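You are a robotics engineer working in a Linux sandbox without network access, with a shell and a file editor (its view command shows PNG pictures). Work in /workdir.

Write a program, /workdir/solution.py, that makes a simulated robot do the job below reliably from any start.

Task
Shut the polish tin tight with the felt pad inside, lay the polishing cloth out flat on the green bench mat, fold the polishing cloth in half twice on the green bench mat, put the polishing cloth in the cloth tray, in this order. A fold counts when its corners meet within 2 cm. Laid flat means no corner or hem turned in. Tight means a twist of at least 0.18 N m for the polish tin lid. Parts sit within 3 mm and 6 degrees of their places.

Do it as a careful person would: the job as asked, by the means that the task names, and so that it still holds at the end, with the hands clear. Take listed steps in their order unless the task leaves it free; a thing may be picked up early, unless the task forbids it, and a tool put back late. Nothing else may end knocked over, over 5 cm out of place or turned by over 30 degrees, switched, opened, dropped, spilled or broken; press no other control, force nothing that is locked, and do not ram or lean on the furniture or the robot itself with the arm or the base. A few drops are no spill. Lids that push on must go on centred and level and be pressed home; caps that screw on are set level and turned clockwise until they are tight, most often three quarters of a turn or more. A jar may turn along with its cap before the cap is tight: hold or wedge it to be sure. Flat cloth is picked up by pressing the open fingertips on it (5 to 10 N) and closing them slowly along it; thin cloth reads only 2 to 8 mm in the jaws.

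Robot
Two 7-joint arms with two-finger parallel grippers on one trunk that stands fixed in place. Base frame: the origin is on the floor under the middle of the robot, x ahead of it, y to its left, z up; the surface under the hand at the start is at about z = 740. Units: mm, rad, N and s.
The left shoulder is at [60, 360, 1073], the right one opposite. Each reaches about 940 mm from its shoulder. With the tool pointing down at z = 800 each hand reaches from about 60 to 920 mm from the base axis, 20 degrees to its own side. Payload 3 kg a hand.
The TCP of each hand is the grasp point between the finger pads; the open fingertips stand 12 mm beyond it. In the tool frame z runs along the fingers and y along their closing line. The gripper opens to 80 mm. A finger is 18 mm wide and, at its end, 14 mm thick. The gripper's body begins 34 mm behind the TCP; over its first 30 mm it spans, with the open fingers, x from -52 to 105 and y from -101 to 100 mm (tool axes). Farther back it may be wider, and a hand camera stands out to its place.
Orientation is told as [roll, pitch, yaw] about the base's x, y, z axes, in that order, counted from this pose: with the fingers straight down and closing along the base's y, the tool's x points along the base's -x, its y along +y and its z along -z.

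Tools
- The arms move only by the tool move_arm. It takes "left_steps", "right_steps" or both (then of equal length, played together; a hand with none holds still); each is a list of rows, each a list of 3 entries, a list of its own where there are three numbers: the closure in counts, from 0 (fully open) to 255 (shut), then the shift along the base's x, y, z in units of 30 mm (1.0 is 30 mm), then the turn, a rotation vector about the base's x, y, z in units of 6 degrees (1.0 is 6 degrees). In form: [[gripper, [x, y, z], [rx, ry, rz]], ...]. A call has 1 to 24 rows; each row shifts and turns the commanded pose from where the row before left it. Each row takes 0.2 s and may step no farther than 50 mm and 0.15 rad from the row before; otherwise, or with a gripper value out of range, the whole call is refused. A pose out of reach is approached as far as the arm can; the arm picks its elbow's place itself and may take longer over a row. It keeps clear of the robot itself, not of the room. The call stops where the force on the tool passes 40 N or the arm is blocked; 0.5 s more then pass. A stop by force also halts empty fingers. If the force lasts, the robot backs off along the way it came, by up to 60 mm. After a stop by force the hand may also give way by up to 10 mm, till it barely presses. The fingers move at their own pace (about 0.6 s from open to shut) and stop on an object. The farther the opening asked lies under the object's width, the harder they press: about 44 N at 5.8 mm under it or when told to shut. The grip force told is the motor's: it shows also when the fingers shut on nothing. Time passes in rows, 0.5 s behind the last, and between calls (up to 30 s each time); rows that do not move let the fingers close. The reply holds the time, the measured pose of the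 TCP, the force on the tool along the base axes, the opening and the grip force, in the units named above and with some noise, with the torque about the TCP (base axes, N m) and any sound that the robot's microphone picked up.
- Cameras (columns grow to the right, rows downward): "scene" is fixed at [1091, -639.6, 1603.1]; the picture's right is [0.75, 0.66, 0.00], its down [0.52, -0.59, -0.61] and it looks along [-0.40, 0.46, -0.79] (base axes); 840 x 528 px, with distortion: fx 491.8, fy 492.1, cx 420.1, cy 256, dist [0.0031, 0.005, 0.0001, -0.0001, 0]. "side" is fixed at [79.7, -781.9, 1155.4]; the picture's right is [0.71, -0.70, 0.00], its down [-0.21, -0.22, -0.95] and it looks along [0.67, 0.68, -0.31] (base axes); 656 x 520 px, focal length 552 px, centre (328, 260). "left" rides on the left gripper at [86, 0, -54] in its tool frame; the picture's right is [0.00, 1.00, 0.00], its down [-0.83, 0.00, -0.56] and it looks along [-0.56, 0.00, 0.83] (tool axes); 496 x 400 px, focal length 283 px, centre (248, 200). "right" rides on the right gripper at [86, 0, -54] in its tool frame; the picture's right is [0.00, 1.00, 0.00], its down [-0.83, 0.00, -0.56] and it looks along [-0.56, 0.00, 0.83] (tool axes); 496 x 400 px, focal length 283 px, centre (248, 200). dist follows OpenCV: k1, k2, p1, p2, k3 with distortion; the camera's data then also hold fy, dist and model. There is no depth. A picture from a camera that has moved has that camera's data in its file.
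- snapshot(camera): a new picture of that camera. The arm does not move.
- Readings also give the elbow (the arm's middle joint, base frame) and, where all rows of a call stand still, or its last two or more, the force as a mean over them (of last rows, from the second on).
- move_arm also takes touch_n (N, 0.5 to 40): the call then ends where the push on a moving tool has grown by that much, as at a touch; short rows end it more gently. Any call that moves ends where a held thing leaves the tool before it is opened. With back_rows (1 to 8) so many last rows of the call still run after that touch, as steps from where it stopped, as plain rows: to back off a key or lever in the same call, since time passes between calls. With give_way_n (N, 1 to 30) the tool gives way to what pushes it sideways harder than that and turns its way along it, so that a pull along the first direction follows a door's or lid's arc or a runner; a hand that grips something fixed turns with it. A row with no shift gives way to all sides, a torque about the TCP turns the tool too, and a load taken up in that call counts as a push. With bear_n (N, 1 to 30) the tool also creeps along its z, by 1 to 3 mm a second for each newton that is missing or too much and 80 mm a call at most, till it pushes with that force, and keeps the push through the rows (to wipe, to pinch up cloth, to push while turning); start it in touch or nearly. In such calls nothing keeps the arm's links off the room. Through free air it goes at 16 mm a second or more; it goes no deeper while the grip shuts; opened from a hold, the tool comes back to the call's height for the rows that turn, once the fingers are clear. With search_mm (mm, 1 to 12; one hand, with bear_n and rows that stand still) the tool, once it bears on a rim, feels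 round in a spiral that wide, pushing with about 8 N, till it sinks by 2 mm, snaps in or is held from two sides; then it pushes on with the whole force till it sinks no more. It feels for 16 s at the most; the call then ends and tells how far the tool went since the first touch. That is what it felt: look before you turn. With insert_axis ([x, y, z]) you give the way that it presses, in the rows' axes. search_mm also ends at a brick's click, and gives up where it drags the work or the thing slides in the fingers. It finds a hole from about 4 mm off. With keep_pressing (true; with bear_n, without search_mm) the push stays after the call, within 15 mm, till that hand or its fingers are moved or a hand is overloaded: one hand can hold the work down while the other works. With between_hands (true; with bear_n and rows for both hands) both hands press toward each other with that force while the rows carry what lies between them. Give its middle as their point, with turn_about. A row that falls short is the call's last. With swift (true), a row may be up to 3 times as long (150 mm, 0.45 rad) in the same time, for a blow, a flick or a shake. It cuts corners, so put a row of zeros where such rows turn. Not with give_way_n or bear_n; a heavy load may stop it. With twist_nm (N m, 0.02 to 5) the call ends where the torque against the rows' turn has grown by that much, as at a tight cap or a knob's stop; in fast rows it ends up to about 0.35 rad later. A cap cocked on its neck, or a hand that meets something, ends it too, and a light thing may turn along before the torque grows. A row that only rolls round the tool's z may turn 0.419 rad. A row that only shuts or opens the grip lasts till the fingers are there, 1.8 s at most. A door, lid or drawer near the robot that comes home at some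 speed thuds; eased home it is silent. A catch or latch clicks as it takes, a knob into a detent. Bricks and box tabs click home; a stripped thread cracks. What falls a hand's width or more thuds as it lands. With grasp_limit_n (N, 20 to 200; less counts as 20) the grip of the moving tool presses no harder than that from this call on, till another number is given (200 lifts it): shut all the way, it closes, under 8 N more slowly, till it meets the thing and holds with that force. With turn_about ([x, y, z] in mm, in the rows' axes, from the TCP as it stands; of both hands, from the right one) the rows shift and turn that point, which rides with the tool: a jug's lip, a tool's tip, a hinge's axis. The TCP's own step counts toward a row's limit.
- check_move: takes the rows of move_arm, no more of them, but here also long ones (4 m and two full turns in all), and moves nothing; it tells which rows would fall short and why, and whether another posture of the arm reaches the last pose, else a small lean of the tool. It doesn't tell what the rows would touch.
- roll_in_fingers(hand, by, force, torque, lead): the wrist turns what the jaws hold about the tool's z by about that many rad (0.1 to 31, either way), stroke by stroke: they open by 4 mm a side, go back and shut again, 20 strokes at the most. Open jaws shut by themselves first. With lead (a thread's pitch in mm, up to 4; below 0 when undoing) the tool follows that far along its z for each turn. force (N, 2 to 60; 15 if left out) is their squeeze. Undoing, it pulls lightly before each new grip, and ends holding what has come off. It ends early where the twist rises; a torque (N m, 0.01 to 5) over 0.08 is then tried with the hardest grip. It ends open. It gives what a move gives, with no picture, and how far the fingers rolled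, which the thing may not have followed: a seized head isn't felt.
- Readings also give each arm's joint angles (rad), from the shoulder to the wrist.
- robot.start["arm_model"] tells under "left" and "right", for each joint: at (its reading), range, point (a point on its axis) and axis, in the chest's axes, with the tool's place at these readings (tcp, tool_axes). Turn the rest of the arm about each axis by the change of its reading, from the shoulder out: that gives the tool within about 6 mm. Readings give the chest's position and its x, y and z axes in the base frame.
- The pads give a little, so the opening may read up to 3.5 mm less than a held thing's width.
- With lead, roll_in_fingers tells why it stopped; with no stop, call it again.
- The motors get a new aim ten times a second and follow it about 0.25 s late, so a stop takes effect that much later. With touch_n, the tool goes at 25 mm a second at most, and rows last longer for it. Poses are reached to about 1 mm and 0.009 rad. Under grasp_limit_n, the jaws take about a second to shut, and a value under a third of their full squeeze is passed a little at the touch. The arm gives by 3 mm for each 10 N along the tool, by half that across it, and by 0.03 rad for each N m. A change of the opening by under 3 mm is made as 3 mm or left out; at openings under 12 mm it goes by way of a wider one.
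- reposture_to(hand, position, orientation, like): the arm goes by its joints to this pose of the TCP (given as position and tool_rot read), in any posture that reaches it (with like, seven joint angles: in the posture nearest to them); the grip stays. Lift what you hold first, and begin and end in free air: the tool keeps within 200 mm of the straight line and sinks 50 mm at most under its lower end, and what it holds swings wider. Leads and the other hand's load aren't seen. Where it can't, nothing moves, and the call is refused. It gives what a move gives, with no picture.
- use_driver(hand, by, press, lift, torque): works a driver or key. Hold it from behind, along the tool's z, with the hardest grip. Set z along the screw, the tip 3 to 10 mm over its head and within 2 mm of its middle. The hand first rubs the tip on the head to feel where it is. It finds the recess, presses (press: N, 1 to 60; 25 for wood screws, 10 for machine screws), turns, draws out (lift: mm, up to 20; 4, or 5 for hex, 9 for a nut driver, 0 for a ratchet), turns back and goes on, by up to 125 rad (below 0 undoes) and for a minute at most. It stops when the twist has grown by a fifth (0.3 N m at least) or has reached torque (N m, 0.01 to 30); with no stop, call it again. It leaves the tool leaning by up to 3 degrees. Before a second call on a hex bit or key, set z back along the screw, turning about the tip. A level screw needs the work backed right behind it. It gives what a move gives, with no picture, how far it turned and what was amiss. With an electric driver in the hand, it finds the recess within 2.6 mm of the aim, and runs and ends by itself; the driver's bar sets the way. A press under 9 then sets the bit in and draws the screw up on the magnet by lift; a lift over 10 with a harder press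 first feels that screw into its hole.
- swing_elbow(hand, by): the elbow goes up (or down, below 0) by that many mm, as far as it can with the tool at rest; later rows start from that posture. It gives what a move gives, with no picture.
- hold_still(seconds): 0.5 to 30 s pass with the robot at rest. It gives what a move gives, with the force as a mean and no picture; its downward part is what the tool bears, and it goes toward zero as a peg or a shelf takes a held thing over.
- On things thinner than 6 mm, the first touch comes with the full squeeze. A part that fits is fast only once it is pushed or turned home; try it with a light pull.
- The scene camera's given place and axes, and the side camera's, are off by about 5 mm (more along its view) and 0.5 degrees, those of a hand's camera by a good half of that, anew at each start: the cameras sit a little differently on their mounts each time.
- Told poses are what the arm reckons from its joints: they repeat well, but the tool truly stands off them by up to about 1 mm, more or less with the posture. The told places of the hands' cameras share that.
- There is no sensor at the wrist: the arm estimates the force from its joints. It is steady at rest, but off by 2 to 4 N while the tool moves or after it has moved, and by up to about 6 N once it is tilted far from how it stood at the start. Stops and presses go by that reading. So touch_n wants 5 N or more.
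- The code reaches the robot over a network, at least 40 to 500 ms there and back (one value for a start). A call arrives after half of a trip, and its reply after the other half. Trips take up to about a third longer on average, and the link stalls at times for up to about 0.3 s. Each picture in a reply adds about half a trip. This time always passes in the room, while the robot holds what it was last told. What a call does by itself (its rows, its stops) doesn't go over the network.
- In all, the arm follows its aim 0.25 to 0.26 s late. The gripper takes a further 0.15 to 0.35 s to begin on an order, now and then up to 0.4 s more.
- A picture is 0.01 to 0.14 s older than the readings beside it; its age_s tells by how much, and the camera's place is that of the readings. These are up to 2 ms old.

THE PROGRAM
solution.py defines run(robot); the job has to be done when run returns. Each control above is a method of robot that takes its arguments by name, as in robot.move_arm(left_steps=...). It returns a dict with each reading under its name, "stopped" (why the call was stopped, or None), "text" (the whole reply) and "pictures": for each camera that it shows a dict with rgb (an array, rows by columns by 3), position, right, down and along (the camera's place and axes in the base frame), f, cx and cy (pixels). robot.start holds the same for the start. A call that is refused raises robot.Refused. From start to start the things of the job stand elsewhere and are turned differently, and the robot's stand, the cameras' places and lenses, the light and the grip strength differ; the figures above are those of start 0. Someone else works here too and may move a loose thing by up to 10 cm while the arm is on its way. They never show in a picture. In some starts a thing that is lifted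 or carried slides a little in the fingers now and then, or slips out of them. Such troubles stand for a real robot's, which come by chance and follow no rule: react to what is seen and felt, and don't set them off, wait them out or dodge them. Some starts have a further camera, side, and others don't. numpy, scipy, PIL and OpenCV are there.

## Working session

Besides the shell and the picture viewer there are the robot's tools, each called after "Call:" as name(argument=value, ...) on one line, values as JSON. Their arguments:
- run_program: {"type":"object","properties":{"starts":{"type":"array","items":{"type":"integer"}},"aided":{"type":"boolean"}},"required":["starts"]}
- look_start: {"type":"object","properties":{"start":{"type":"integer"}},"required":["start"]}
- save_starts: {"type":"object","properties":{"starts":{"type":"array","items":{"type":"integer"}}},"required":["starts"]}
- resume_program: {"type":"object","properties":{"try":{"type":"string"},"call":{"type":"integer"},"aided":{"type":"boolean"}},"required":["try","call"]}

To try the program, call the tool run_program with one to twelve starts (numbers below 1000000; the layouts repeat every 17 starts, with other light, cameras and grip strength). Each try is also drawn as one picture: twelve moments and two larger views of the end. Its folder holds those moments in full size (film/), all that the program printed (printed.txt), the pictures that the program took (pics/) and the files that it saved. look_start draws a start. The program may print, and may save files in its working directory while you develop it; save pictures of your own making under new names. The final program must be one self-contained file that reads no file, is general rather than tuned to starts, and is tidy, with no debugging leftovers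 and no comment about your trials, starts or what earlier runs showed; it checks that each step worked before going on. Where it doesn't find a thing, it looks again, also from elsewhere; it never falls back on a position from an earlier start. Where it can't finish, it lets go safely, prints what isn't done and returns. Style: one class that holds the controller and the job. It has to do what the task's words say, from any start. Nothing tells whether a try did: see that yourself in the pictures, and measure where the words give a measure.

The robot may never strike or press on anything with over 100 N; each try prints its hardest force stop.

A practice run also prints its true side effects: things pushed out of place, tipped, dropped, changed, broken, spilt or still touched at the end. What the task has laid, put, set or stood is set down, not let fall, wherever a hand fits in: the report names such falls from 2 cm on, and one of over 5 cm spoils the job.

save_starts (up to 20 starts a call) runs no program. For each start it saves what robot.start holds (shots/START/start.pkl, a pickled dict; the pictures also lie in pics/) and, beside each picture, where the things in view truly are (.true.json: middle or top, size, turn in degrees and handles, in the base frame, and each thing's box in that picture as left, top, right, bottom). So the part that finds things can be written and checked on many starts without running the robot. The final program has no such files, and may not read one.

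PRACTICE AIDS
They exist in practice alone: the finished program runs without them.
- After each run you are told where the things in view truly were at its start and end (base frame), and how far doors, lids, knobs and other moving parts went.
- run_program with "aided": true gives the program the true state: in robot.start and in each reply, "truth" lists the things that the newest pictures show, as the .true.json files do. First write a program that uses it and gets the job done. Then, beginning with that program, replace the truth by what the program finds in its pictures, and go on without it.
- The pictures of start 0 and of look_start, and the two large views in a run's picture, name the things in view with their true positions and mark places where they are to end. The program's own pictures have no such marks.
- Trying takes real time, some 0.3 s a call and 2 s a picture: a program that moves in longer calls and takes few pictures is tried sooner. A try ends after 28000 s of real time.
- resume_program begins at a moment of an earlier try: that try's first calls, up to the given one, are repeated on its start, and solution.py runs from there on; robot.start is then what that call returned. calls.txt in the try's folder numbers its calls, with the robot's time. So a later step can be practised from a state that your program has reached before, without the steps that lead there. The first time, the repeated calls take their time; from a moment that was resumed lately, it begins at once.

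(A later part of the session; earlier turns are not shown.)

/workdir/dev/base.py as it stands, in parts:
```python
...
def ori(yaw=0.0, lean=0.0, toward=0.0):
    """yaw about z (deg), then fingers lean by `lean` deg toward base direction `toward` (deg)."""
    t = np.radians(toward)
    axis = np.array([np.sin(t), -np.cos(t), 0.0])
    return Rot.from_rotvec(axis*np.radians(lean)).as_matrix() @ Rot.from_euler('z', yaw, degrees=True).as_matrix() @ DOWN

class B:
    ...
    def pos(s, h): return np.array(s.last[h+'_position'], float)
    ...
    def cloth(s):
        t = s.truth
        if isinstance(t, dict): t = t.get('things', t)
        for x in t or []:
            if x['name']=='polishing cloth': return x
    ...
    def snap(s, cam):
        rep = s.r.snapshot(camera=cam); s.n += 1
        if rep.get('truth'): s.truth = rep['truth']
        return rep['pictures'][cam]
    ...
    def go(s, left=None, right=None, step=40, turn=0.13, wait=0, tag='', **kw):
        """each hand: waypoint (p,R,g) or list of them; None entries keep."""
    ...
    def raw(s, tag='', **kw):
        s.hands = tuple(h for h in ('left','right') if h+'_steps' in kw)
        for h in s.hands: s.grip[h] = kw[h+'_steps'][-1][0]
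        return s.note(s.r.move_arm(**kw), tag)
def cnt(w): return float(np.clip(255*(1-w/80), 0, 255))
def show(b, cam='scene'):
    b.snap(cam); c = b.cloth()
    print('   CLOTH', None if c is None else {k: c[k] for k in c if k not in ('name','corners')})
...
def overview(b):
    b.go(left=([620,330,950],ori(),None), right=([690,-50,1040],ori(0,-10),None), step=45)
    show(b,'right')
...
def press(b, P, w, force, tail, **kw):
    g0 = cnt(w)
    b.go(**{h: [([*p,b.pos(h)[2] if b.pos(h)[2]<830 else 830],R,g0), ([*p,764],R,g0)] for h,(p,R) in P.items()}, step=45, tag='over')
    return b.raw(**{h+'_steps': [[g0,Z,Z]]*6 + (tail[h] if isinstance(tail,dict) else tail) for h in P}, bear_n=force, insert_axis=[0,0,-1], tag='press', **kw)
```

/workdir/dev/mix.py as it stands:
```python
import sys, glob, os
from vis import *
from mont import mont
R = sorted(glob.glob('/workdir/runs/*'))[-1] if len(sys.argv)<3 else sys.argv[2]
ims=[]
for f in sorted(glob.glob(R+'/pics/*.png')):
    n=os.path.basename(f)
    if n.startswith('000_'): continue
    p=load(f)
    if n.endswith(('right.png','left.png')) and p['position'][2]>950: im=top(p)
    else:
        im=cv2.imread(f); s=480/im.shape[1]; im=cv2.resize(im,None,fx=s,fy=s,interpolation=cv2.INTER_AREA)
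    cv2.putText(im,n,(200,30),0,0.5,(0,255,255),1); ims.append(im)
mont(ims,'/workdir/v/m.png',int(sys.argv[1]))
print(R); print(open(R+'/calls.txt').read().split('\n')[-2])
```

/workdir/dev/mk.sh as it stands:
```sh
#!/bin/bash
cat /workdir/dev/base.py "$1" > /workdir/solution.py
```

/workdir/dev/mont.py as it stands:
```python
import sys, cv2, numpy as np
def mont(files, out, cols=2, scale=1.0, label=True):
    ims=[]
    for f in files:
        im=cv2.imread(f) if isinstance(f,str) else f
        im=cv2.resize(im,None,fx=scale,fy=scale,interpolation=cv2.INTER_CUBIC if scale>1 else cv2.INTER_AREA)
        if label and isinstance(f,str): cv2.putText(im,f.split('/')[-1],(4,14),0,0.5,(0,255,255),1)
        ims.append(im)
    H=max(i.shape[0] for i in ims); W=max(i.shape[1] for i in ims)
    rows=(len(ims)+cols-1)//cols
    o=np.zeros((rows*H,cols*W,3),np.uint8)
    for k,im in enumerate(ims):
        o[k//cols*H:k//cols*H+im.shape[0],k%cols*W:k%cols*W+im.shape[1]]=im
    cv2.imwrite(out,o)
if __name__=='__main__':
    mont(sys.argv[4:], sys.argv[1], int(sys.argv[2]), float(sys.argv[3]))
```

```bash
cd /workdir/dev; for i in 3 4 5 6 7 8 9; do echo "--- e$i"; cat e$i.py; done; python3 mix.py 3 /workdir/runs/018_start0; cp ../v/m.png ../v/m18.png; python3 mix.py 3 /workdir/runs/007_start0; cp ../v/m.png ../v/m07.png
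```

```text
--- e3
def run(robot):
    b = B(robot)
    b.go(right=([690,-140,850], ori(), 0))
    pinch(b, {'right': ([709,-120], ori())}, rows=6)
    b.go(right=([690,-180,790], None, None), step=15)
    b.snap('right'); show(b)
    b.go(left=([650,60,850], ori(), 0))
    b.snap('left')
    A = np.array(b.cloth()['own_corners'][0])
    pinch(b, {'left': (A[:2]+[8,-8], ori())}, rows=6)
    b.go(left=([A[0],A[1]+20,790], None, None), step=15)
    b.snap('left'); show(b)
    b.go(left=([700,60,1080], None, None), right=([700,-160,1080], None, None), step=30)
    b.snap('side')
    b.go(left=([700,110,1080], None, None), right=([700,-210,1080], None, None), step=3, touch_n=5)
    show(b); b.snap('side')
--- e4
def run(robot):
    b = B(robot)
    b.go(right=([680,-230,790], None, None), left=([660,50,850], ori(), 0), step=25)
    b.snap('left'); print(b.cloth())
    A = np.array(b.cloth()['own_corners'][0])
    pinch(b, {'left': (A[:2]+[14,-26], ori())}, rows=4)
    b.go(left=([A[0],A[1],790], None, None), step=15)
    b.snap('left'); show(b)
    b.go(left=([700,60,1080], None, None), right=([700,-160,1080], None, None), step=30)
    b.snap('side')
    b.go(left=([700,110,1080], None, None), right=([700,-210,1080], None, None), step=3, touch_n=5)
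    show(b); b.snap('side')
--- e5
def run(robot):
    b = B(robot)
    pinch(b, {'left': ([657,8], ori(-65))}, rows=4, w=34)
    b.go(left=([657,20,790], None, None), step=15)
    b.snap('left'); show(b)
    if b.last['left_grip_width']<1: return
    b.go(left=([700,60,1080], ori(), None), right=([700,-160,1080], None, None), step=30)
    b.snap('side')
    b.go(left=([700,110,1080], None, None), right=([700,-210,1080], None, None), step=3, touch_n=5)
    show(b); b.snap('side')
--- e6
def run(robot):
    b = B(robot)
    yl, yr = -50+117, -50-117
    def both(x, z, lean): return dict(left=([x,yl,z], ori(0,lean), None), right=([x,yr,z], ori(0,lean), None))
    b.go(**both(880,1075,38), step=25, wait=5)
    show(b,'side')
    W = [both(880,1045,38), both(850,1010,34), both(740,900,18), both(640,800,4), both(595,768,0), both(590,762,0)]
    b.go(left=[w['left'] for w in W[:3]], right=[w['right'] for w in W[:3]], step=20)
    show(b,'side')
    b.go(left=[w['left'] for w in W[3:]], right=[w['right'] for w in W[3:]], step=20)
    show(b,'side')
    b.go(left=(None,None,cnt(40)), right=(None,None,cnt(40)), wait=2)
    b.go(left=([590,yl+10,850],None,None), right=([590,yr-10,850],None,None))
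    b.go(left=([600,300,1000],None,0), right=([700,-50,1050],ori(0,-10),0))
    show(b,'right'); b.snap('scene')
--- e7
def run(robot):
    b = B(robot)
    drag(b, {'left': ([815,124],[865,135]), 'right': ([598,-174],[585,-165])})
    overview(b)
    drag(b, {'left': ([570,42],[580,125]), 'right': ([872,-130],[868,-158])})
    overview(b)
--- e8
def run(robot):
    b = B(robot)
    ok = pinch2(b, {'left': ([823,111],16), 'right': ([862,-143],0)}, w=40, force=8, rows=4)
    b.snap('left'); b.snap('right')
    if not ok: return
    def both(x, z, lean, half, yc=-20): return dict(left=([x,yc+half,z], ori(0,lean), None), right=([x,yc-half,z], ori(0,lean), None))
    def path(W, **kw): b.go(left=[w['left'] for w in W], right=[w['right'] for w in W], **kw)
    path([both(760,900,10,122), both(640,1080,0,122)], step=30)
    path([both(640,1080,0,145)], step=3, touch_n=5)
    half = (b.pos('left')[1]-b.pos('right')[1])/2-1
    show(b,'side')
    path([both(570,1080,0,half), both(570,1045,0,half), both(590,1010,0,half), both(700,900,0,half)], step=20)
    show(b,'side')
    path([both(800,810,12,half), both(848,772,17,half), both(858,764,18,half)], step=20)
    show(b,'side')
    for h in ('left','right'):
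        b.go(**{h: (b.pos(h)-[0,0,15],None,None)}, step=3, touch_n=5)
    b.go(left=(None,None,cnt(30)), right=(None,None,cnt(30)), wait=1)
    b.go(left=(b.pos('left')+[0,0,70],None,None), right=(b.pos('right')+[0,0,70],None,None))
    overview(b)
--- e9
def run(robot):
    b = B(robot)
    drag2(b,'left',[815,127],[858,142])
    overview(b)
    c = np.array(b.cloth()['own_corners'])
    D, C = c[3,:2], c[2,:2]
    e = (C-D)/np.linalg.norm(C-D)
    ok = pinch2(b, {'left': (D+[-12,0]+e*38,0), 'right': (C+[-10,0]-e*40,0)}, w=54, force=8, rows=5)
    b.snap('left'); b.snap('right')
    if not ok: return
    def both(x, z, lean, half, yc=-20): return dict(left=([x,yc+half,z], ori(0,lean), None), right=([x,yc-half,z], ori(0,lean), None))
    def path(W, **kw): b.go(left=[w['left'] for w in W], right=[w['right'] for w in W], **kw)
    path([both(760,900,10,112), both(640,1080,0,112)], step=30)
    path([both(640,1080,0,145)], step=3, touch_n=5)
    half = (b.pos('left')[1]-b.pos('right')[1])/2-1
    show(b,'side')
    path([both(570,1080,0,half), both(570,1045,0,half), both(590,1010,0,half), both(700,900,0,half)], step=20)
    show(b,'side')
    path([both(800,810,12,half), both(848,772,17,half), both(858,764,18,half)], step=20)
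    show(b,'side')
    for h in ('left','right'):
        b.go(**{h: (b.pos(h)-[0,0,15],None,None)}, step=3, touch_n=5)
    b.go(left=(None,None,cnt(54)), right=(None,None,cnt(54)), wait=1)
    b.go(left=(b.pos('left')+[0,0,70],None,None), right=(b.pos('right')+[0,0,70],None,None))
    overview(b)
/workdir/runs/018_start0
154 280.5 s snapshot
/workdir/runs/007_start0
26 51.8 s snapshot
```

View /workdir/v/m18.png

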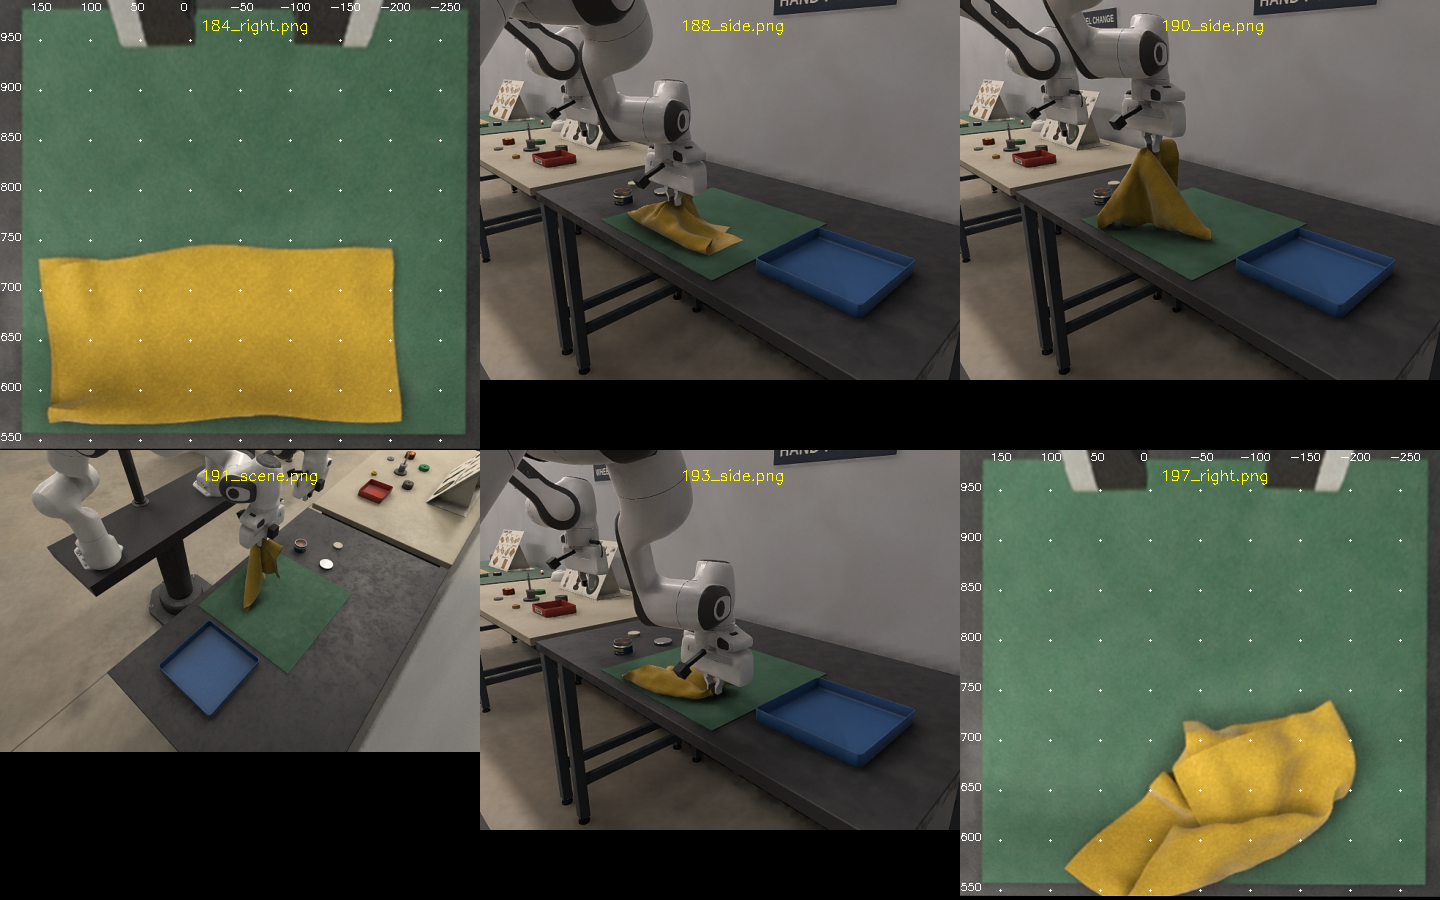

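View /workdir/v/m07.png

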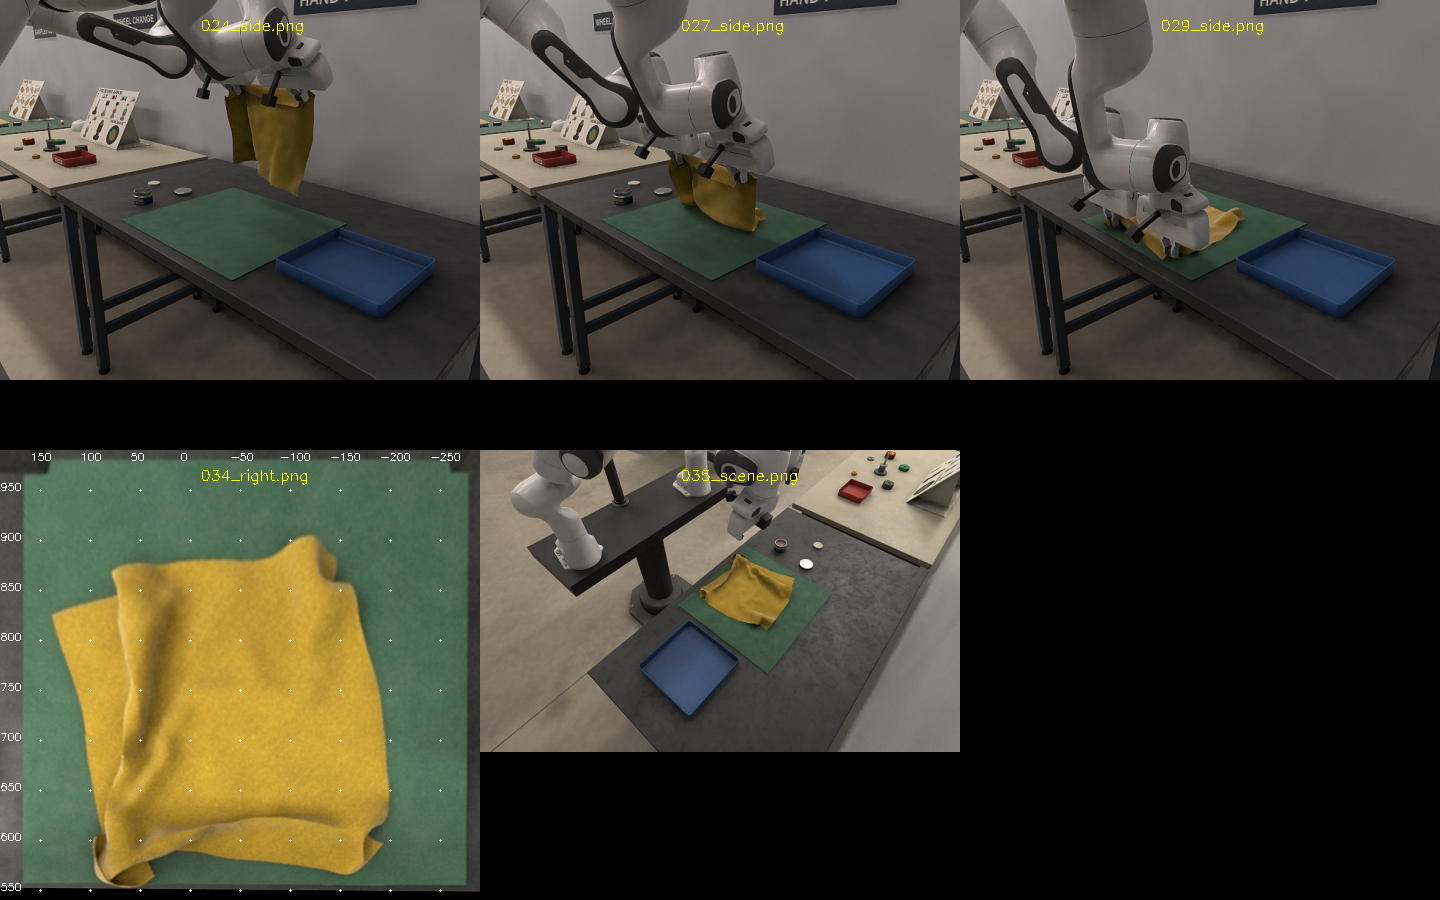

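```bash
cd /workdir; cat runs/018_start0/printed.txt; cat runs/017_start0/printed.txt | head -20; cat dev/e12.py dev/e11.py dev/e10.py; tail -30 runs/014_start0/printed.txt
```

```text
[1] over t=260.7 real=3 stop=None
     r p=[657.8, -25.0, 765.2] r=[0.0, 0.002, -0.002] F=[0.4, 0.7, 1.3] M=[-0.04, 0.17, 0.11] w=70.5 ff=0.1
[2] press t=267.5 real=25 stop=None
     r p=[658.6, -25.6, 759.1] r=[0.0, -0.008, -0.005] F=[-0.2, 0.8, 7.3] M=[0.11, 0.24, 0.03] w=3.4 ff=7.5
[3]  t=268.9 real=28 stop=None
     r p=[657.9, -25.7, 826.1] r=[0.002, 0.002, -0.004] F=[0.0, 1.7, 0.1] M=[-0.19, 0.13, 0.02] w=2.9 ff=5.5
   CLOTH {'centre': [660.0, -27.0, 765.0], 'top_z': 839.0, 'own_corners': [[726.0, 152.0, 745.0], [735.0, -189.0, 745.0], [768.0, -111.0, 745.0], [701.0, 82.0, 747.0]], 'lies_open': 0.42}
[5]  t=271.7 real=35 stop=None
     r p=[657.5, -24.5, 960.5] r=[0.002, 0.002, -0.004] F=[0.9, 1.1, 0.0] M=[-0.07, 0.24, 0.0] w=2.9 ff=5.1
   CLOTH {'centre': [652.0, -26.0, 846.0], 'top_z': 972.0, 'own_corners': [[575.0, 104.0, 745.0], [719.0, -174.0, 746.0], [742.0, -9.0, 813.0], [677.0, -3.0, 805.0]], 'lies_open': 0.18}
[8]  t=275.9 real=51 stop=None
     r p=[657.6, -169.7, 772.4] r=[0.004, 0.0, -0.004] F=[0.3, 2.2, 1.3] M=[-0.21, 0.25, 0.01] w=2.9 ff=5.6
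   CLOTH {'centre': [642.0, -82.0, 762.0], 'top_z': 795.0, 'own_corners': [[571.0, 86.0, 748.0], [712.0, -148.0, 745.0], [711.0, -32.0, 758.0], [663.0, -27.0, 783.0]], 'lies_open': 0.25}
[10]  t=277.5 real=57 stop=None
     r p=[657.8, -169.6, 772.3] r=[0.002, 0.0, -0.004] F=[0.9, 1.8, 0.4] M=[-0.2, 0.28, 0.04] w=23.8 ff=0.0
[11]  t=278.5 real=60 stop=None
     r p=[657.8, -170.3, 841.5] r=[0.002, 0.0, -0.004] F=[-0.3, 2.7, 0.8] M=[-0.23, 0.13, 0.02] w=23.8 ff=0.0
[12]  t=280.4 real=63 stop=None
     l p=[619.4, 330.0, 949.7] r=[-0.001, -0.003, 0.002] F=[-0.2, -1.1, 0.8] M=[0.09, -0.08, 0.11] w=19.9 ff=0.0
     r p=[689.7, -49.4, 1040.2] r=[-0.002, 0.171, 0.0] F=[-0.3, 2.6, 0.5] M=[-0.22, 0.07, 0.22] w=23.8 ff=0.0
   CLOTH {'centre': [639.0, -80.0, 761.0], 'top_z': 787.0, 'own_corners': [[570.0, 87.0, 746.0], [712.0, -148.0, 745.0], [712.0, -30.0, 753.0], [664.0, -22.0, 776.0]], 'lies_open': 0.28}
[1]  t=264.0 real=4 stop=None
     l p=[559.4, 199.8, 899.9] r=[0.003, -0.173, 0.005] F=[-0.2, 0.0, -0.4] M=[-0.01, 0.02, 0.1] w=54.0 ff=0.0
     r p=[722.0, -34.2, 875.7] r=[0.005, -0.005, 2.897] F=[0.2, 1.1, 1.0] M=[-0.02, 0.21, 0.03] w=54.3 ff=0.2
[2]  t=265.7 real=6 stop=None
     l p=[559.5, 199.9, 899.9] r=[0.003, -0.173, 0.005] F=[1.0, -0.3, 0.9] M=[-0.01, -0.05, 0.13] w=54.0 ff=0.1
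     r p=[721.6, -22.5, 861.3] r=[0.002, -0.002, 3.137] F=[-0.2, 1.1, 0.8] M=[-0.01, 0.11, -0.08] w=54.3 ff=0.0
[3]  t=268.3 real=8 stop=None
     l p=[575.4, 27.0, 869.8] r=[0.005, -0.306, -0.003] F=[0.8, 0.7, 0.0] M=[-0.14, 0.06, -0.03] w=54.0 ff=0.1
     left hand out of reach, approached as far as the arm can: row 10 (row 10: the arm would meet the other arm; short by 17.0 mm and 0.017 rad)
[4] over t=270.1 real=9 stop=None
     l p=[577.0, 18.5, 863.4] r=[0.004, -0.312, -0.004] F=[-0.5, -0.7, 0.2] M=[0.05, -0.1, 0.06] w=54.0 ff=0.1
     r p=[719.5, -21.9, 845.6] r=[0.0, -0.005, 3.138] F=[-1.3, 2.3, 0.5] M=[-0.14, -0.06, 0.12] w=54.3 ff=0.0
     left hand out of reach, approached as far as the arm can: row 1 (row 1: the arm would meet the other arm; short by 24.0 mm and 0.017 rad)
[5] press t=272.7 real=12 stop=None
     l p=[576.6, 18.5, 845.4] r=[0.004, -0.311, -0.004] F=[0.0, 0.0, 0.4] M=[-0.01, -0.02, 0.1] w=0.0 ff=34.3
     r p=[719.6, -22.0, 834.3] r=[0.0, -0.005, 3.138] F=[-0.2, 1.9, 2.7] M=[-0.09, 0.11, 0.02] w=0.0 ff=21.7
[7]  t=274.4 real=15 stop=None
     l p=[576.8, 18.3, 925.3] r=[0.004, -0.311, -0.004] F=[-0.8, 0.1, 0.2] M=[-0.09, -0.12, 0.05] w=0.0 ff=34.2
     r p=[719.0, -22.2, 914.4] r=[-0.002, -0.005, 3.14] F=[-0.7, 1.1, 0.2] M=[-0.09, 0.03, -0.03] w=0.0 ff=21.4
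   CLOTH {'centre': [652.0, -27.0, 747.0], 'top_z': 765.0, 'own_corners': [[726.0, 152.0, 745.0], [735.0, -189.0, 745.0], [737.0, -194.0, 747.0], [714.0, 144.0, 748.0]], 'lies_open': 0.53}
def run(robot):
    b = B(robot)
    ok = pinch3(b, {'left': ([725,160],ori(-90)), 'right': ([726,-142],ori(90))})
    b.snap('left'); b.snap('right')
    if not ok: return
    def both(x, z, half=151, yc=-15): return dict(left=([x,yc+half,z], ori(-90), None), right=([x,yc-half,z], ori(90), None))
    path(b,[both(725,960,yc=9)], step=25)
    show(b,'side')
    path(b,[both(790,960), both(790,940), both(770,920)], step=20)
    show(b,'side')
    path(b,[both(700,850), both(630,785), both(595,768), both(590,764)], step=20)
    show(b,'side')
    b.go(left=(None,None,cnt(20)), right=(None,None,cnt(20)), wait=1)
    b.go(left=(b.pos('left')+[0,0,70],None,None), right=(b.pos('right')+[0,0,70],None,None))
    overview(b)
def run(robot):
    b = B(robot)
    drag2(b,'left',[685,112],[690,150])
    drag2(b,'left',[780,122],[780,147])
    drag2(b,'right',[879,-164],[885,-169])
    drag2(b,'left',[879,137],[885,146])
    drag2(b,'left',[578,143],[571,143])
    overview(b)
def run(robot):
    b = B(robot)
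    ideal = np.array([[565,150],[565,-180],[895,-180],[895,150]],float); ctr = ideal.mean(0)
    for rnd in range(2):
        c = np.array(b.cloth()['own_corners'])[:,:2]
        for k in (2,3,0,1):
            if np.linalg.norm(c[k]-ideal[k])<4: continue
            h = 'left' if ideal[k][1]>0 else 'right'
            ins = np.sign(ctr-ideal[k])*[11,15]
            drag2(b,h,c[k]+ins,ideal[k]+ins)
        overview(b)
[1] over t=228.5 real=2 stop=None
     l p=[724.9, 160.0, 767.9] r=[0.003, -0.002, -1.567] F=[0.2, -1.5, 1.0] M=[0.16, 0.03, 0.04] w=54.1 ff=0.0
     r p=[725.5, -142.2, 767.0] r=[0.005, 0.005, 1.573] F=[-1.3, 0.9, 0.5] M=[0.03, -0.12, -0.02] w=54.4 ff=0.2
[2] touch t=230.2 real=5 stop=stopped in row 5 (left hand): the force on the tool changed by as much
     l p=[725.8, 160.4, 759.2] r=[0.001, -0.002, -1.567] F=[0.8, -0.5, 3.0] M=[0.04, 0.1, 0.05] w=54.1 ff=0.0
     r p=[726.1, -141.8, 759.0] r=[0.003, 0.005, 1.571] F=[-0.3, 1.1, 1.3] M=[-0.09, 0.02, 0.0] w=54.4 ff=0.5
[3] pinch t=234.0 real=11 stop=None
     l p=[725.5, 160.1, 758.1] r=[0.003, -0.002, -1.567] F=[-2.3, 0.3, 9.5] M=[0.08, -0.05, 0.06] w=0.0 ff=30.3
     r p=[726.9, -141.9, 758.6] r=[-0.005, 0.003, 1.571] F=[0.7, 1.5, 7.0] M=[0.01, 0.22, 0.02] w=2.4 ff=39.4
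[4] lift t=235.0 real=13 stop=None
     l p=[725.6, 160.2, 774.4] r=[0.001, -0.004, -1.567] F=[-0.1, 0.4, -0.3] M=[-0.09, -0.08, -0.02] w=0.0 ff=30.3
     r p=[725.9, -142.3, 774.6] r=[-0.003, 0.003, 1.571] F=[-0.8, 2.1, 0.7] M=[-0.17, 0.14, -0.05] w=2.4 ff=38.9
```

```bash
cd /workdir/dev; cat >> base.py <<'EOF'
def rake(b, T, w=60, force=8, rows=8, keep=1.0, z0=765, **kw):
    """T: hand -> (outer finger inner-face xy, unit dir (outer->inner), yaw, tilt deg). inner finger stays."""
    P = {}; tail = {}
    for h,(o,d,yaw,tilt) in T.items():
        d = np.array(d,float); o = np.array(o,float)
        R = ori(yaw, tilt, np.degrees(np.arctan2(d[1],d[0])))
        P[h] = (o+d*w/2-R[:2,2]*12, R)
        sh = [*(d*keep*w/2/rows/30), 0]
        tail[h] = [[cnt(w*(1-(i+1)/rows)), sh, Z] for i in range(rows)]
    return press(b, P, w, force, tail, **kw)
def lift(b, hs, dz=50): b.go(**{h: (b.pos(h)+[0,0,dz],None,255) for h in hs}, step=15, tag='lift')
EOF
cat > e17.py <<'EOF'
def run(robot):
    b = B(robot)
    T = {'left': ([733,132],[-1,0],-90,3), 'right': ([742,-175],[-1,0],90,0)}
    rake(b, T, 66, 10)
    b.snap('left'); b.snap('right')
    lift(b, T)
    show(b,'side'); b.snap('left'); b.snap('right')
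EOF
./mk.sh e17.py
```

```text
(no output)
```

Call:
resume_program(try="runs/016_start0", call=141, aided=true)

```text
start 0: the program ran to its end; ended at 268 s after 8 calls; force stops 0; side effects: polish cloth is still touched; picture: runs/019_start0/film.png
truly, at the start (base frame, mm): polish tin middle [675.0, 250.0, 760.0], turned -78.0 degrees; felt pad middle [795.0, 379.0, 746.0], turned -65.0 degrees; polish tin lid middle [816.0, 239.0, 746.0], turned -101.0 degrees; polishing cloth middle [765.0, -29.0, 759.0], its own corners [[660.0, 30.0, 745.0], [696.0, -147.0, 745.0], [853.0, -97.0, 745.0], [822.0, 87.0, 745.0]], 33% lying open; green bench mat top [765.0, -50.0, 744.0], turned -90.0 degrees; cloth tray top [765.0, -415.0, 744.0], turned -90.0 degrees; cloth tray middle [765.0, -415.0, 755.0], turned -90.0 degrees
truly, at the end (base frame, mm): polish tin middle [675.0, 250.0, 760.0], turned -78.0 degrees; felt pad middle [795.0, 379.0, 746.0], turned -65.0 degrees; polish tin lid middle [816.0, 239.0, 746.0], turned -101.0 degrees; polishing cloth middle [639.0, -26.0, 768.0], its own corners [[669.0, 149.0, 787.0], [676.0, -187.0, 790.0], [676.0, -191.0, 803.0], [669.0, 141.0, 804.0]], 34% lying open; green bench mat top [765.0, -50.0, 744.0], turned -90.0 degrees; cloth tray top [765.0, -415.0, 744.0], turned -90.0 degrees; cloth tray middle [765.0, -415.0, 755.0], turned -90.0 degrees
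[1] over t=262.4 real=2 stop=None
     l p=[700.4, 132.2, 763.3] r=[-0.047, -0.002, -1.569] F=[0.3, -0.5, -0.5] M=[-0.08, 0.01, 0.09] w=66.1 ff=0.1
     r p=[708.8, -174.8, 764.7] r=[0.0, -0.004, 1.571] F=[1.2, 0.9, 2.2] M=[-0.09, 0.23, 0.04] w=66.3 ff=0.1
[2] press t=266.3 real=12 stop=None
     l p=[671.4, 131.7, 758.1] r=[-0.037, -0.004, -1.57] F=[7.5, -1.8, 9.7] M=[0.08, -0.01, -0.04] w=7.9 ff=15.2
     r p=[679.7, -174.2, 759.5] r=[-0.009, -0.002, 1.573] F=[4.6, 2.7, 9.3] M=[-0.13, -0.05, 0.03] w=3.8 ff=22.9
[5] lift t=268.0 real=19 stop=None
     l p=[667.7, 132.7, 802.3] r=[-0.045, -0.002, -1.571] F=[0.5, -1.9, 0.9] M=[0.09, 0.01, -0.16] w=5.8 ff=6.4
     r p=[675.8, -174.8, 803.6] r=[0.002, 0.0, 1.572] F=[-0.6, 1.7, -1.5] M=[-0.13, 0.16, 0.12] w=3.4 ff=43.6
   CLOTH {'centre': [639.0, -26.0, 768.0], 'top_z': 819.0, 'own_corners': [[669.0, 149.0, 787.0], [676.0, -187.0, 790.0], [676.0, -191.0, 803.0], [669.0, 141.0, 804.0]], 'lies_open': 0.34}
```

```bash
cd /workdir/dev; python3 mix.py 3
```

```text
/workdir/runs/019_start0
149 268.4 s snapshot
```

View /workdir/v/m.png

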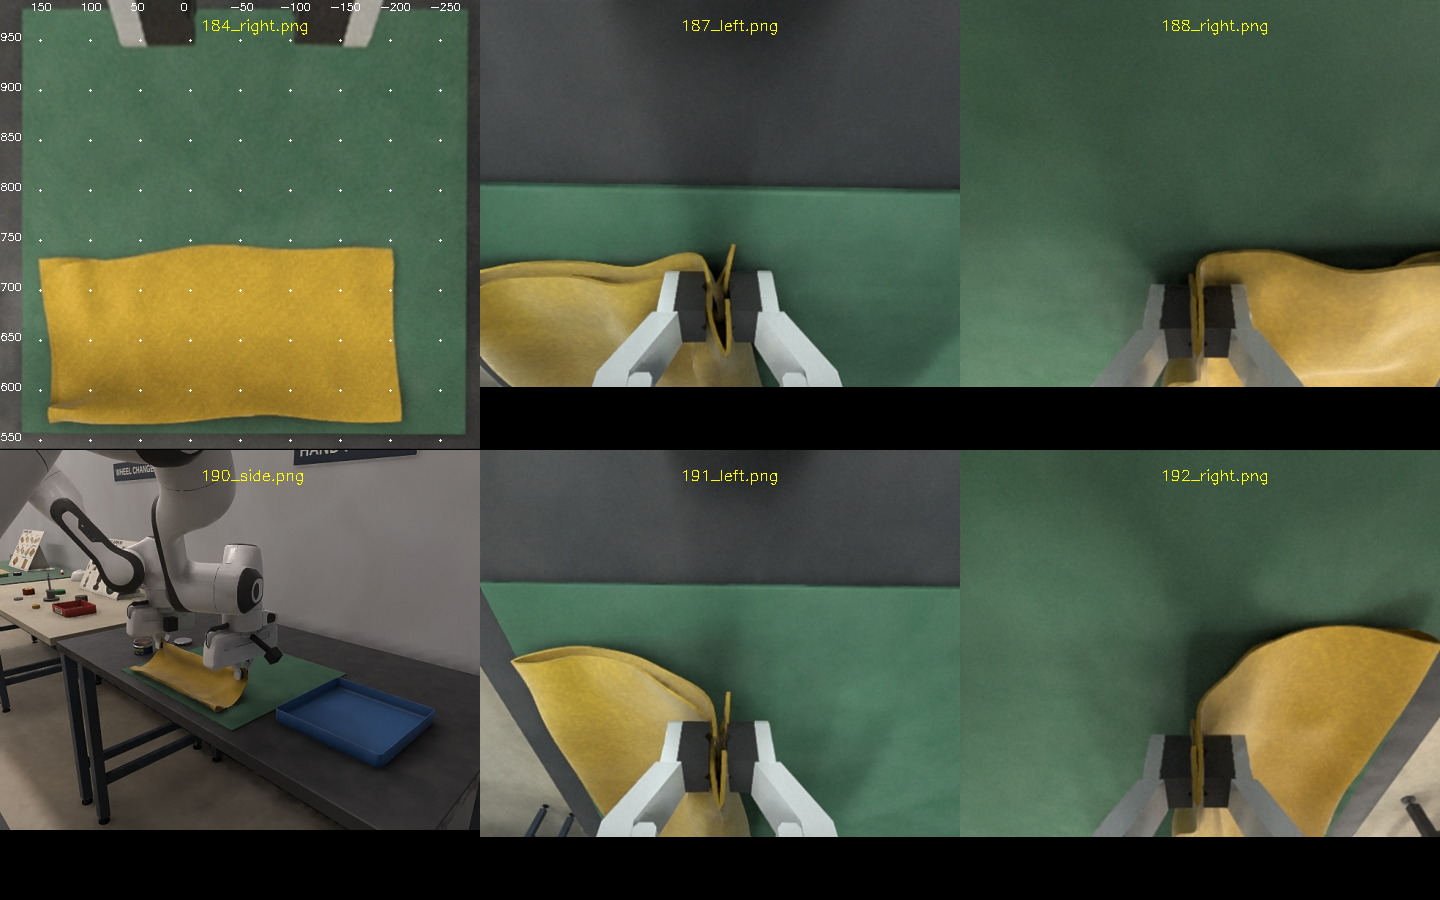

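```bash
cd /workdir/dev; cat > e18.py <<'EOF'
def run(robot):
    b = B(robot)
    x = 654
    T = {'right': ([x,-209],[0,1],0,0)}
    rake(b, T, 50, 10)
    y0 = b.pos('right')[1]
    b.go(right=[([x,y0+10,800],None,255),([x,y0+50,860],None,255),([x,y0+110,900],None,255)], step=20)
    show(b,'side'); b.snap('right')
    b.go(right=[([x,y0+170,900],None,255),([x,y0+220,850],None,255),([x,y0+262,790],None,255),([x,y0+272,775],None,255)], step=20)
    show(b,'side'); b.snap('right')
    b.go(right=(None,None,cnt(70)), wait=3)
    b.snap('right')
    b.go(right=(b.pos('right')+[0,0,70],None,None))
    overview(b)
EOF
./mk.sh e18.py
```

```text
(no output)
```

Call:
resume_program(try="runs/016_start0", call=141, aided=true)

```text
start 0: the program ran to its end; ended at 276 s after 13 calls; force stops 0; side effects: none; picture: runs/020_start0/film.png
truly, at the start (base frame, mm): polish tin middle [675.0, 250.0, 760.0], turned -78.0 degrees; felt pad middle [795.0, 379.0, 746.0], turned -65.0 degrees; polish tin lid middle [816.0, 239.0, 746.0], turned -101.0 degrees; polishing cloth middle [765.0, -29.0, 759.0], its own corners [[660.0, 30.0, 745.0], [696.0, -147.0, 745.0], [853.0, -97.0, 745.0], [822.0, 87.0, 745.0]], 33% lying open; green bench mat top [765.0, -50.0, 744.0], turned -90.0 degrees; cloth tray top [765.0, -415.0, 744.0], turned -90.0 degrees; cloth tray middle [765.0, -415.0, 755.0], turned -90.0 degrees
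truly, at the end (base frame, mm): polish tin middle [675.0, 250.0, 760.0], turned -78.0 degrees; felt pad middle [795.0, 379.0, 746.0], turned -65.0 degrees; polish tin lid middle [816.0, 239.0, 746.0], turned -101.0 degrees; polishing cloth middle [661.0, 36.0, 752.0], its own corners [[726.0, 152.0, 745.0], [749.0, -70.0, 745.0], [730.0, 76.0, 754.0], [716.0, 141.0, 749.0]], 32% lying open; green bench mat top [765.0, -50.0, 744.0], turned -90.0 degrees; cloth tray top [765.0, -415.0, 744.0], turned -90.0 degrees
[1] over t=260.9 real=2 stop=None
     r p=[654.2, -184.8, 765.0] r=[0.0, -0.003, -0.005] F=[-1.0, 0.4, 0.2] M=[-0.01, 0.06, 0.05] w=50.2 ff=0.1
[2] press t=264.3 real=8 stop=None
     r p=[655.6, -161.9, 758.9] r=[-0.005, -0.005, -0.005] F=[-1.8, -3.7, 11.9] M=[-0.08, 0.19, 0.12] w=2.2 ff=43.8
[3]  t=267.1 real=12 stop=None
     r p=[652.6, -49.9, 894.9] r=[0.002, -0.002, -0.004] F=[-0.2, 0.0, -0.2] M=[0.03, 0.1, 0.01] w=2.2 ff=44.3
   CLOTH {'centre': [656.0, -8.0, 773.0], 'top_z': 898.0, 'own_corners': [[726.0, 152.0, 745.0], [731.0, -188.0, 750.0], [710.0, -95.0, 885.0], [716.0, 141.0, 749.0]], 'lies_open': 0.41}
[6]  t=270.5 real=19 stop=None
     r p=[654.2, 110.0, 775.3] r=[0.002, -0.002, -0.004] F=[1.5, 0.9, 1.1] M=[-0.14, 0.14, 0.07] w=2.2 ff=43.8
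   CLOTH {'centre': [661.0, 37.0, 753.0], 'top_z': 781.0, 'own_corners': [[726.0, 152.0, 745.0], [750.0, -71.0, 745.0], [718.0, 68.0, 764.0], [716.0, 141.0, 749.0]], 'lies_open': 0.32}
[9]  t=273.1 real=24 stop=None
     r p=[654.2, 110.0, 775.2] r=[0.002, 0.0, -0.004] F=[1.1, 0.7, 1.5] M=[-0.12, 0.11, 0.05] w=69.5 ff=0.1
[11]  t=274.1 real=27 stop=None
     r p=[654.2, 110.1, 845.1] r=[0.002, 0.0, -0.004] F=[0.1, 1.1, 1.0] M=[0.01, 0.17, -0.03] w=69.5 ff=0.1
[12]  t=275.9 real=28 stop=None
     l p=[619.8, 330.2, 950.4] r=[-0.001, -0.003, 0.002] F=[0.3, -1.2, 0.6] M=[0.1, 0.03, 0.03] w=19.9 ff=0.2
     r p=[690.2, -49.6, 1040.3] r=[0.002, 0.173, 0.007] F=[-0.4, 1.6, 0.4] M=[-0.12, 0.13, 0.08] w=69.5 ff=0.0
   CLOTH {'centre': [661.0, 36.0, 752.0], 'top_z': 781.0, 'own_corners': [[726.0, 152.0, 745.0], [749.0, -70.0, 745.0], [730.0, 76.0, 754.0], [716.0, 141.0, 749.0]], 'lies_open': 0.32}
```

```bash
cd /workdir/dev; python3 mix.py 3
```

```text
/workdir/runs/020_start0
154 276.0 s snapshot
```

View /workdir/v/m.png

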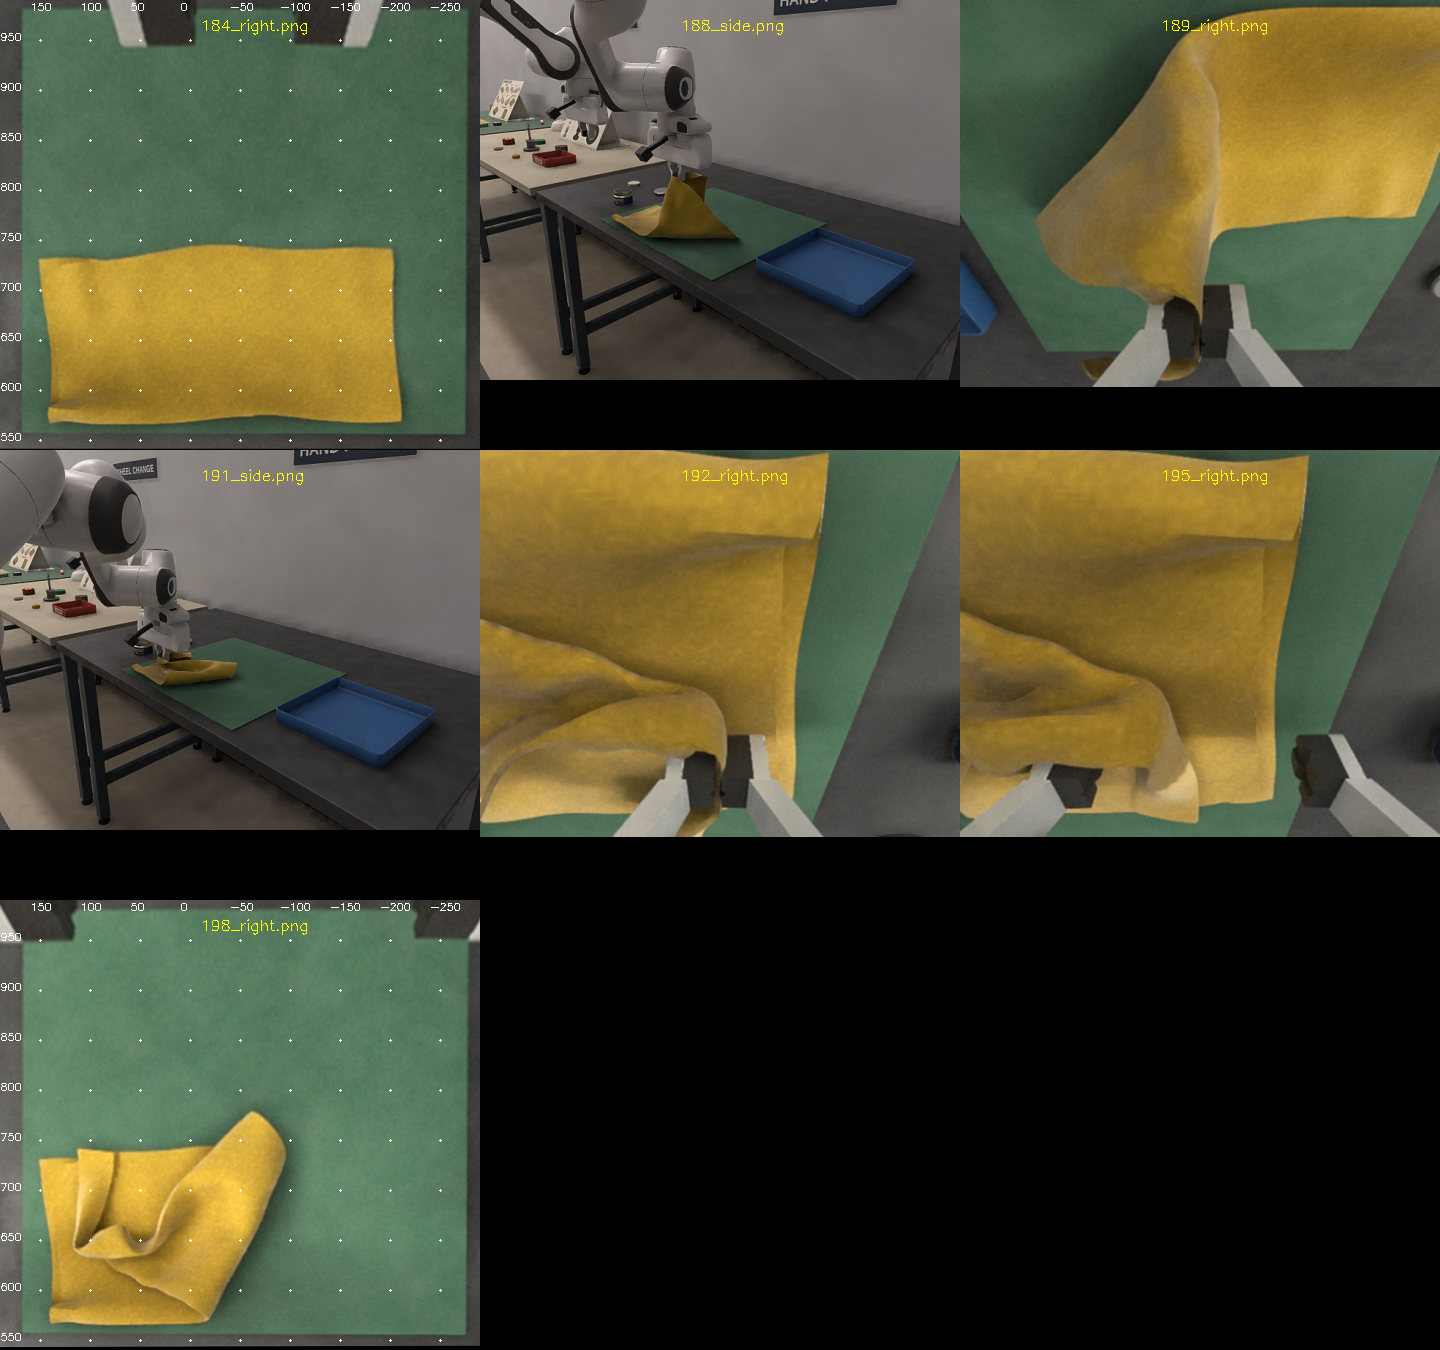

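```bash
cd /workdir/dev; cat >> base.py <<'EOF'
def unrake(b, T, w, rows=4, z=766):
    b.go(**{h: (b.pos(h)*[1,1,0]+[0,0,z],None,None) for h in T}, step=15)
    b.raw(**{h+'_steps': [[cnt(w*(i+1)/rows), [*(-np.array(T[h][1])*w/2/rows/30),0], Z] for i in range(rows)]+[[cnt(w),Z,Z]]*2 for h in T})
    b.go(**{h: (b.pos(h)+[0,0,45],None,None) for h in T})
EOF
cat > e19.py <<'EOF'
def run(robot):
    b = B(robot); b.quiet=True
    for w, force, tl, tr, yl, yr, xl, xr in [(40,8,4,8,132,-175,735,744),(40,8,8,4,132,-175,735,744),(30,8,6,6,60,-110,737,748),(40,12,3,6,60,-110,737,748)]:
        T = {'left': ([xl,yl],[-1,0],-90,tl), 'right': ([xr,yr],[-1,0],90,tr)}
        rep = rake(b, T, w, force, rows=6)
        st = [(rep[h+'_position'], rep[h+'_force'], rep[h+'_grip_width']) for h in T]
        lift(b, T, 25)
        b.snap('left'); b.snap('right')
        print(w, force, tl, tr, st, [(b.last[h+'_grip_width'], b.last[h+'_finger_force']) for h in T], b.cloth()['own_corners'])
        unrake(b, T, w)
        b.snap('left'); b.snap('right')
        print('    ', b.cloth()['own_corners'], b.last['time'])
EOF
./mk.sh e19.py
```

```text
(no output)
```

Call:
resume_program(try="runs/016_start0", call=141, aided=true)

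```text
start 0: the program ran to its end; ended at 302 s after 40 calls; force stops 0; side effects: none; picture: runs/021_start0/film.png
truly, at the start (base frame, mm): polish tin middle [675.0, 250.0, 760.0], turned -78.0 degrees; felt pad middle [795.0, 379.0, 746.0], turned -65.0 degrees; polish tin lid middle [816.0, 239.0, 746.0], turned -101.0 degrees; polishing cloth middle [765.0, -29.0, 759.0], its own corners [[660.0, 30.0, 745.0], [696.0, -147.0, 745.0], [853.0, -97.0, 745.0], [822.0, 87.0, 745.0]], 33% lying open; green bench mat top [765.0, -50.0, 744.0], turned -90.0 degrees; cloth tray top [765.0, -415.0, 744.0], turned -90.0 degrees; cloth tray middle [765.0, -415.0, 755.0], turned -90.0 degrees
truly, at the end (base frame, mm): polish tin middle [675.0, 250.0, 760.0], turned -78.0 degrees; felt pad middle [795.0, 379.0, 746.0], turned -65.0 degrees; polish tin lid middle [816.0, 239.0, 746.0], turned -101.0 degrees; polishing cloth middle [649.0, -24.0, 748.0], its own corners [[724.0, 142.0, 745.0], [733.0, -175.0, 745.0], [723.0, -165.0, 758.0], [720.0, 138.0, 747.0]], 47% lying open; green bench mat top [765.0, -50.0, 744.0], turned -90.0 degrees; cloth tray top [765.0, -415.0, 744.0], turned -90.0 degrees; cloth tray middle [765.0, -415.0, 755.0], turned -90.0 degrees
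40 8 4 8 [([699.5, 132.2, 761.0], [4.8, -0.2, 8.8], 3.3), ([708.5, -174.5, 759.9], [4.1, 0.1, 6.6], 2.2)] [(3.0, 4.5), (2.2, 43.9)] [[695.0, 149.0, 764.0], [732.0, -181.0, 745.0], [704.0, -192.0, 766.0], [695.0, 147.0, 776.0]]
     [[716.0, 151.0, 745.0], [732.0, -181.0, 745.0], [720.0, -190.0, 746.0], [713.0, 144.0, 753.0]] 271.5
40 8 8 4 [([698.8, 131.1, 758.7], [4.1, -1.1, 5.1], 2.5), ([708.3, -174.6, 759.0], [4.7, 1.5, 7.1], 2.4)] [(2.5, 43.5), (2.4, 44.3)] [[695.0, 149.0, 766.0], [732.0, -176.0, 745.0], [704.0, -192.0, 766.0], [696.0, 144.0, 781.0]]
     [[711.0, 147.0, 759.0], [732.0, -176.0, 745.0], [716.0, -190.0, 745.0], [713.0, 143.0, 761.0]] 281.0
30 8 6 6 [([710.7, 60.1, 759.1], [5.5, -1.9, 9.1], 3.1), ([722.7, -109.5, 759.0], [3.6, 0.9, 8.4], 2.1)] [(1.9, 6.4), (1.9, 4.5)] [[722.0, 143.0, 747.0], [733.0, -175.0, 745.0], [736.0, -177.0, 745.0], [718.0, 138.0, 749.0]]
     [[722.0, 143.0, 745.0], [733.0, -175.0, 745.0], [737.0, -178.0, 745.0], [720.0, 142.0, 747.0]] 291.5
40 12 3 6 [([701.4, 58.9, 758.7], [5.3, -0.5, 10.5], 6.3), ([712.8, -112.0, 761.8], [1.2, -3.6, 18.4], 2.9)] [(1.8, 44.1), (1.8, 44.2)] [[724.0, 142.0, 745.0], [733.0, -175.0, 745.0], [726.0, -160.0, 768.0], [715.0, 136.0, 764.0]]
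     [[724.0, 142.0, 745.0], [733.0, -175.0, 745.0], [723.0, -165.0, 758.0], [720.0, 138.0, 747.0]] 302.0
```

```bash
cd /workdir/dev; R=$(ls -d ../runs/* | tail -1); python3 mont.py ../v/m.png 4 0.8 $(ls $R/pics/*.png | tail -16)
```

```text
(no output)
```

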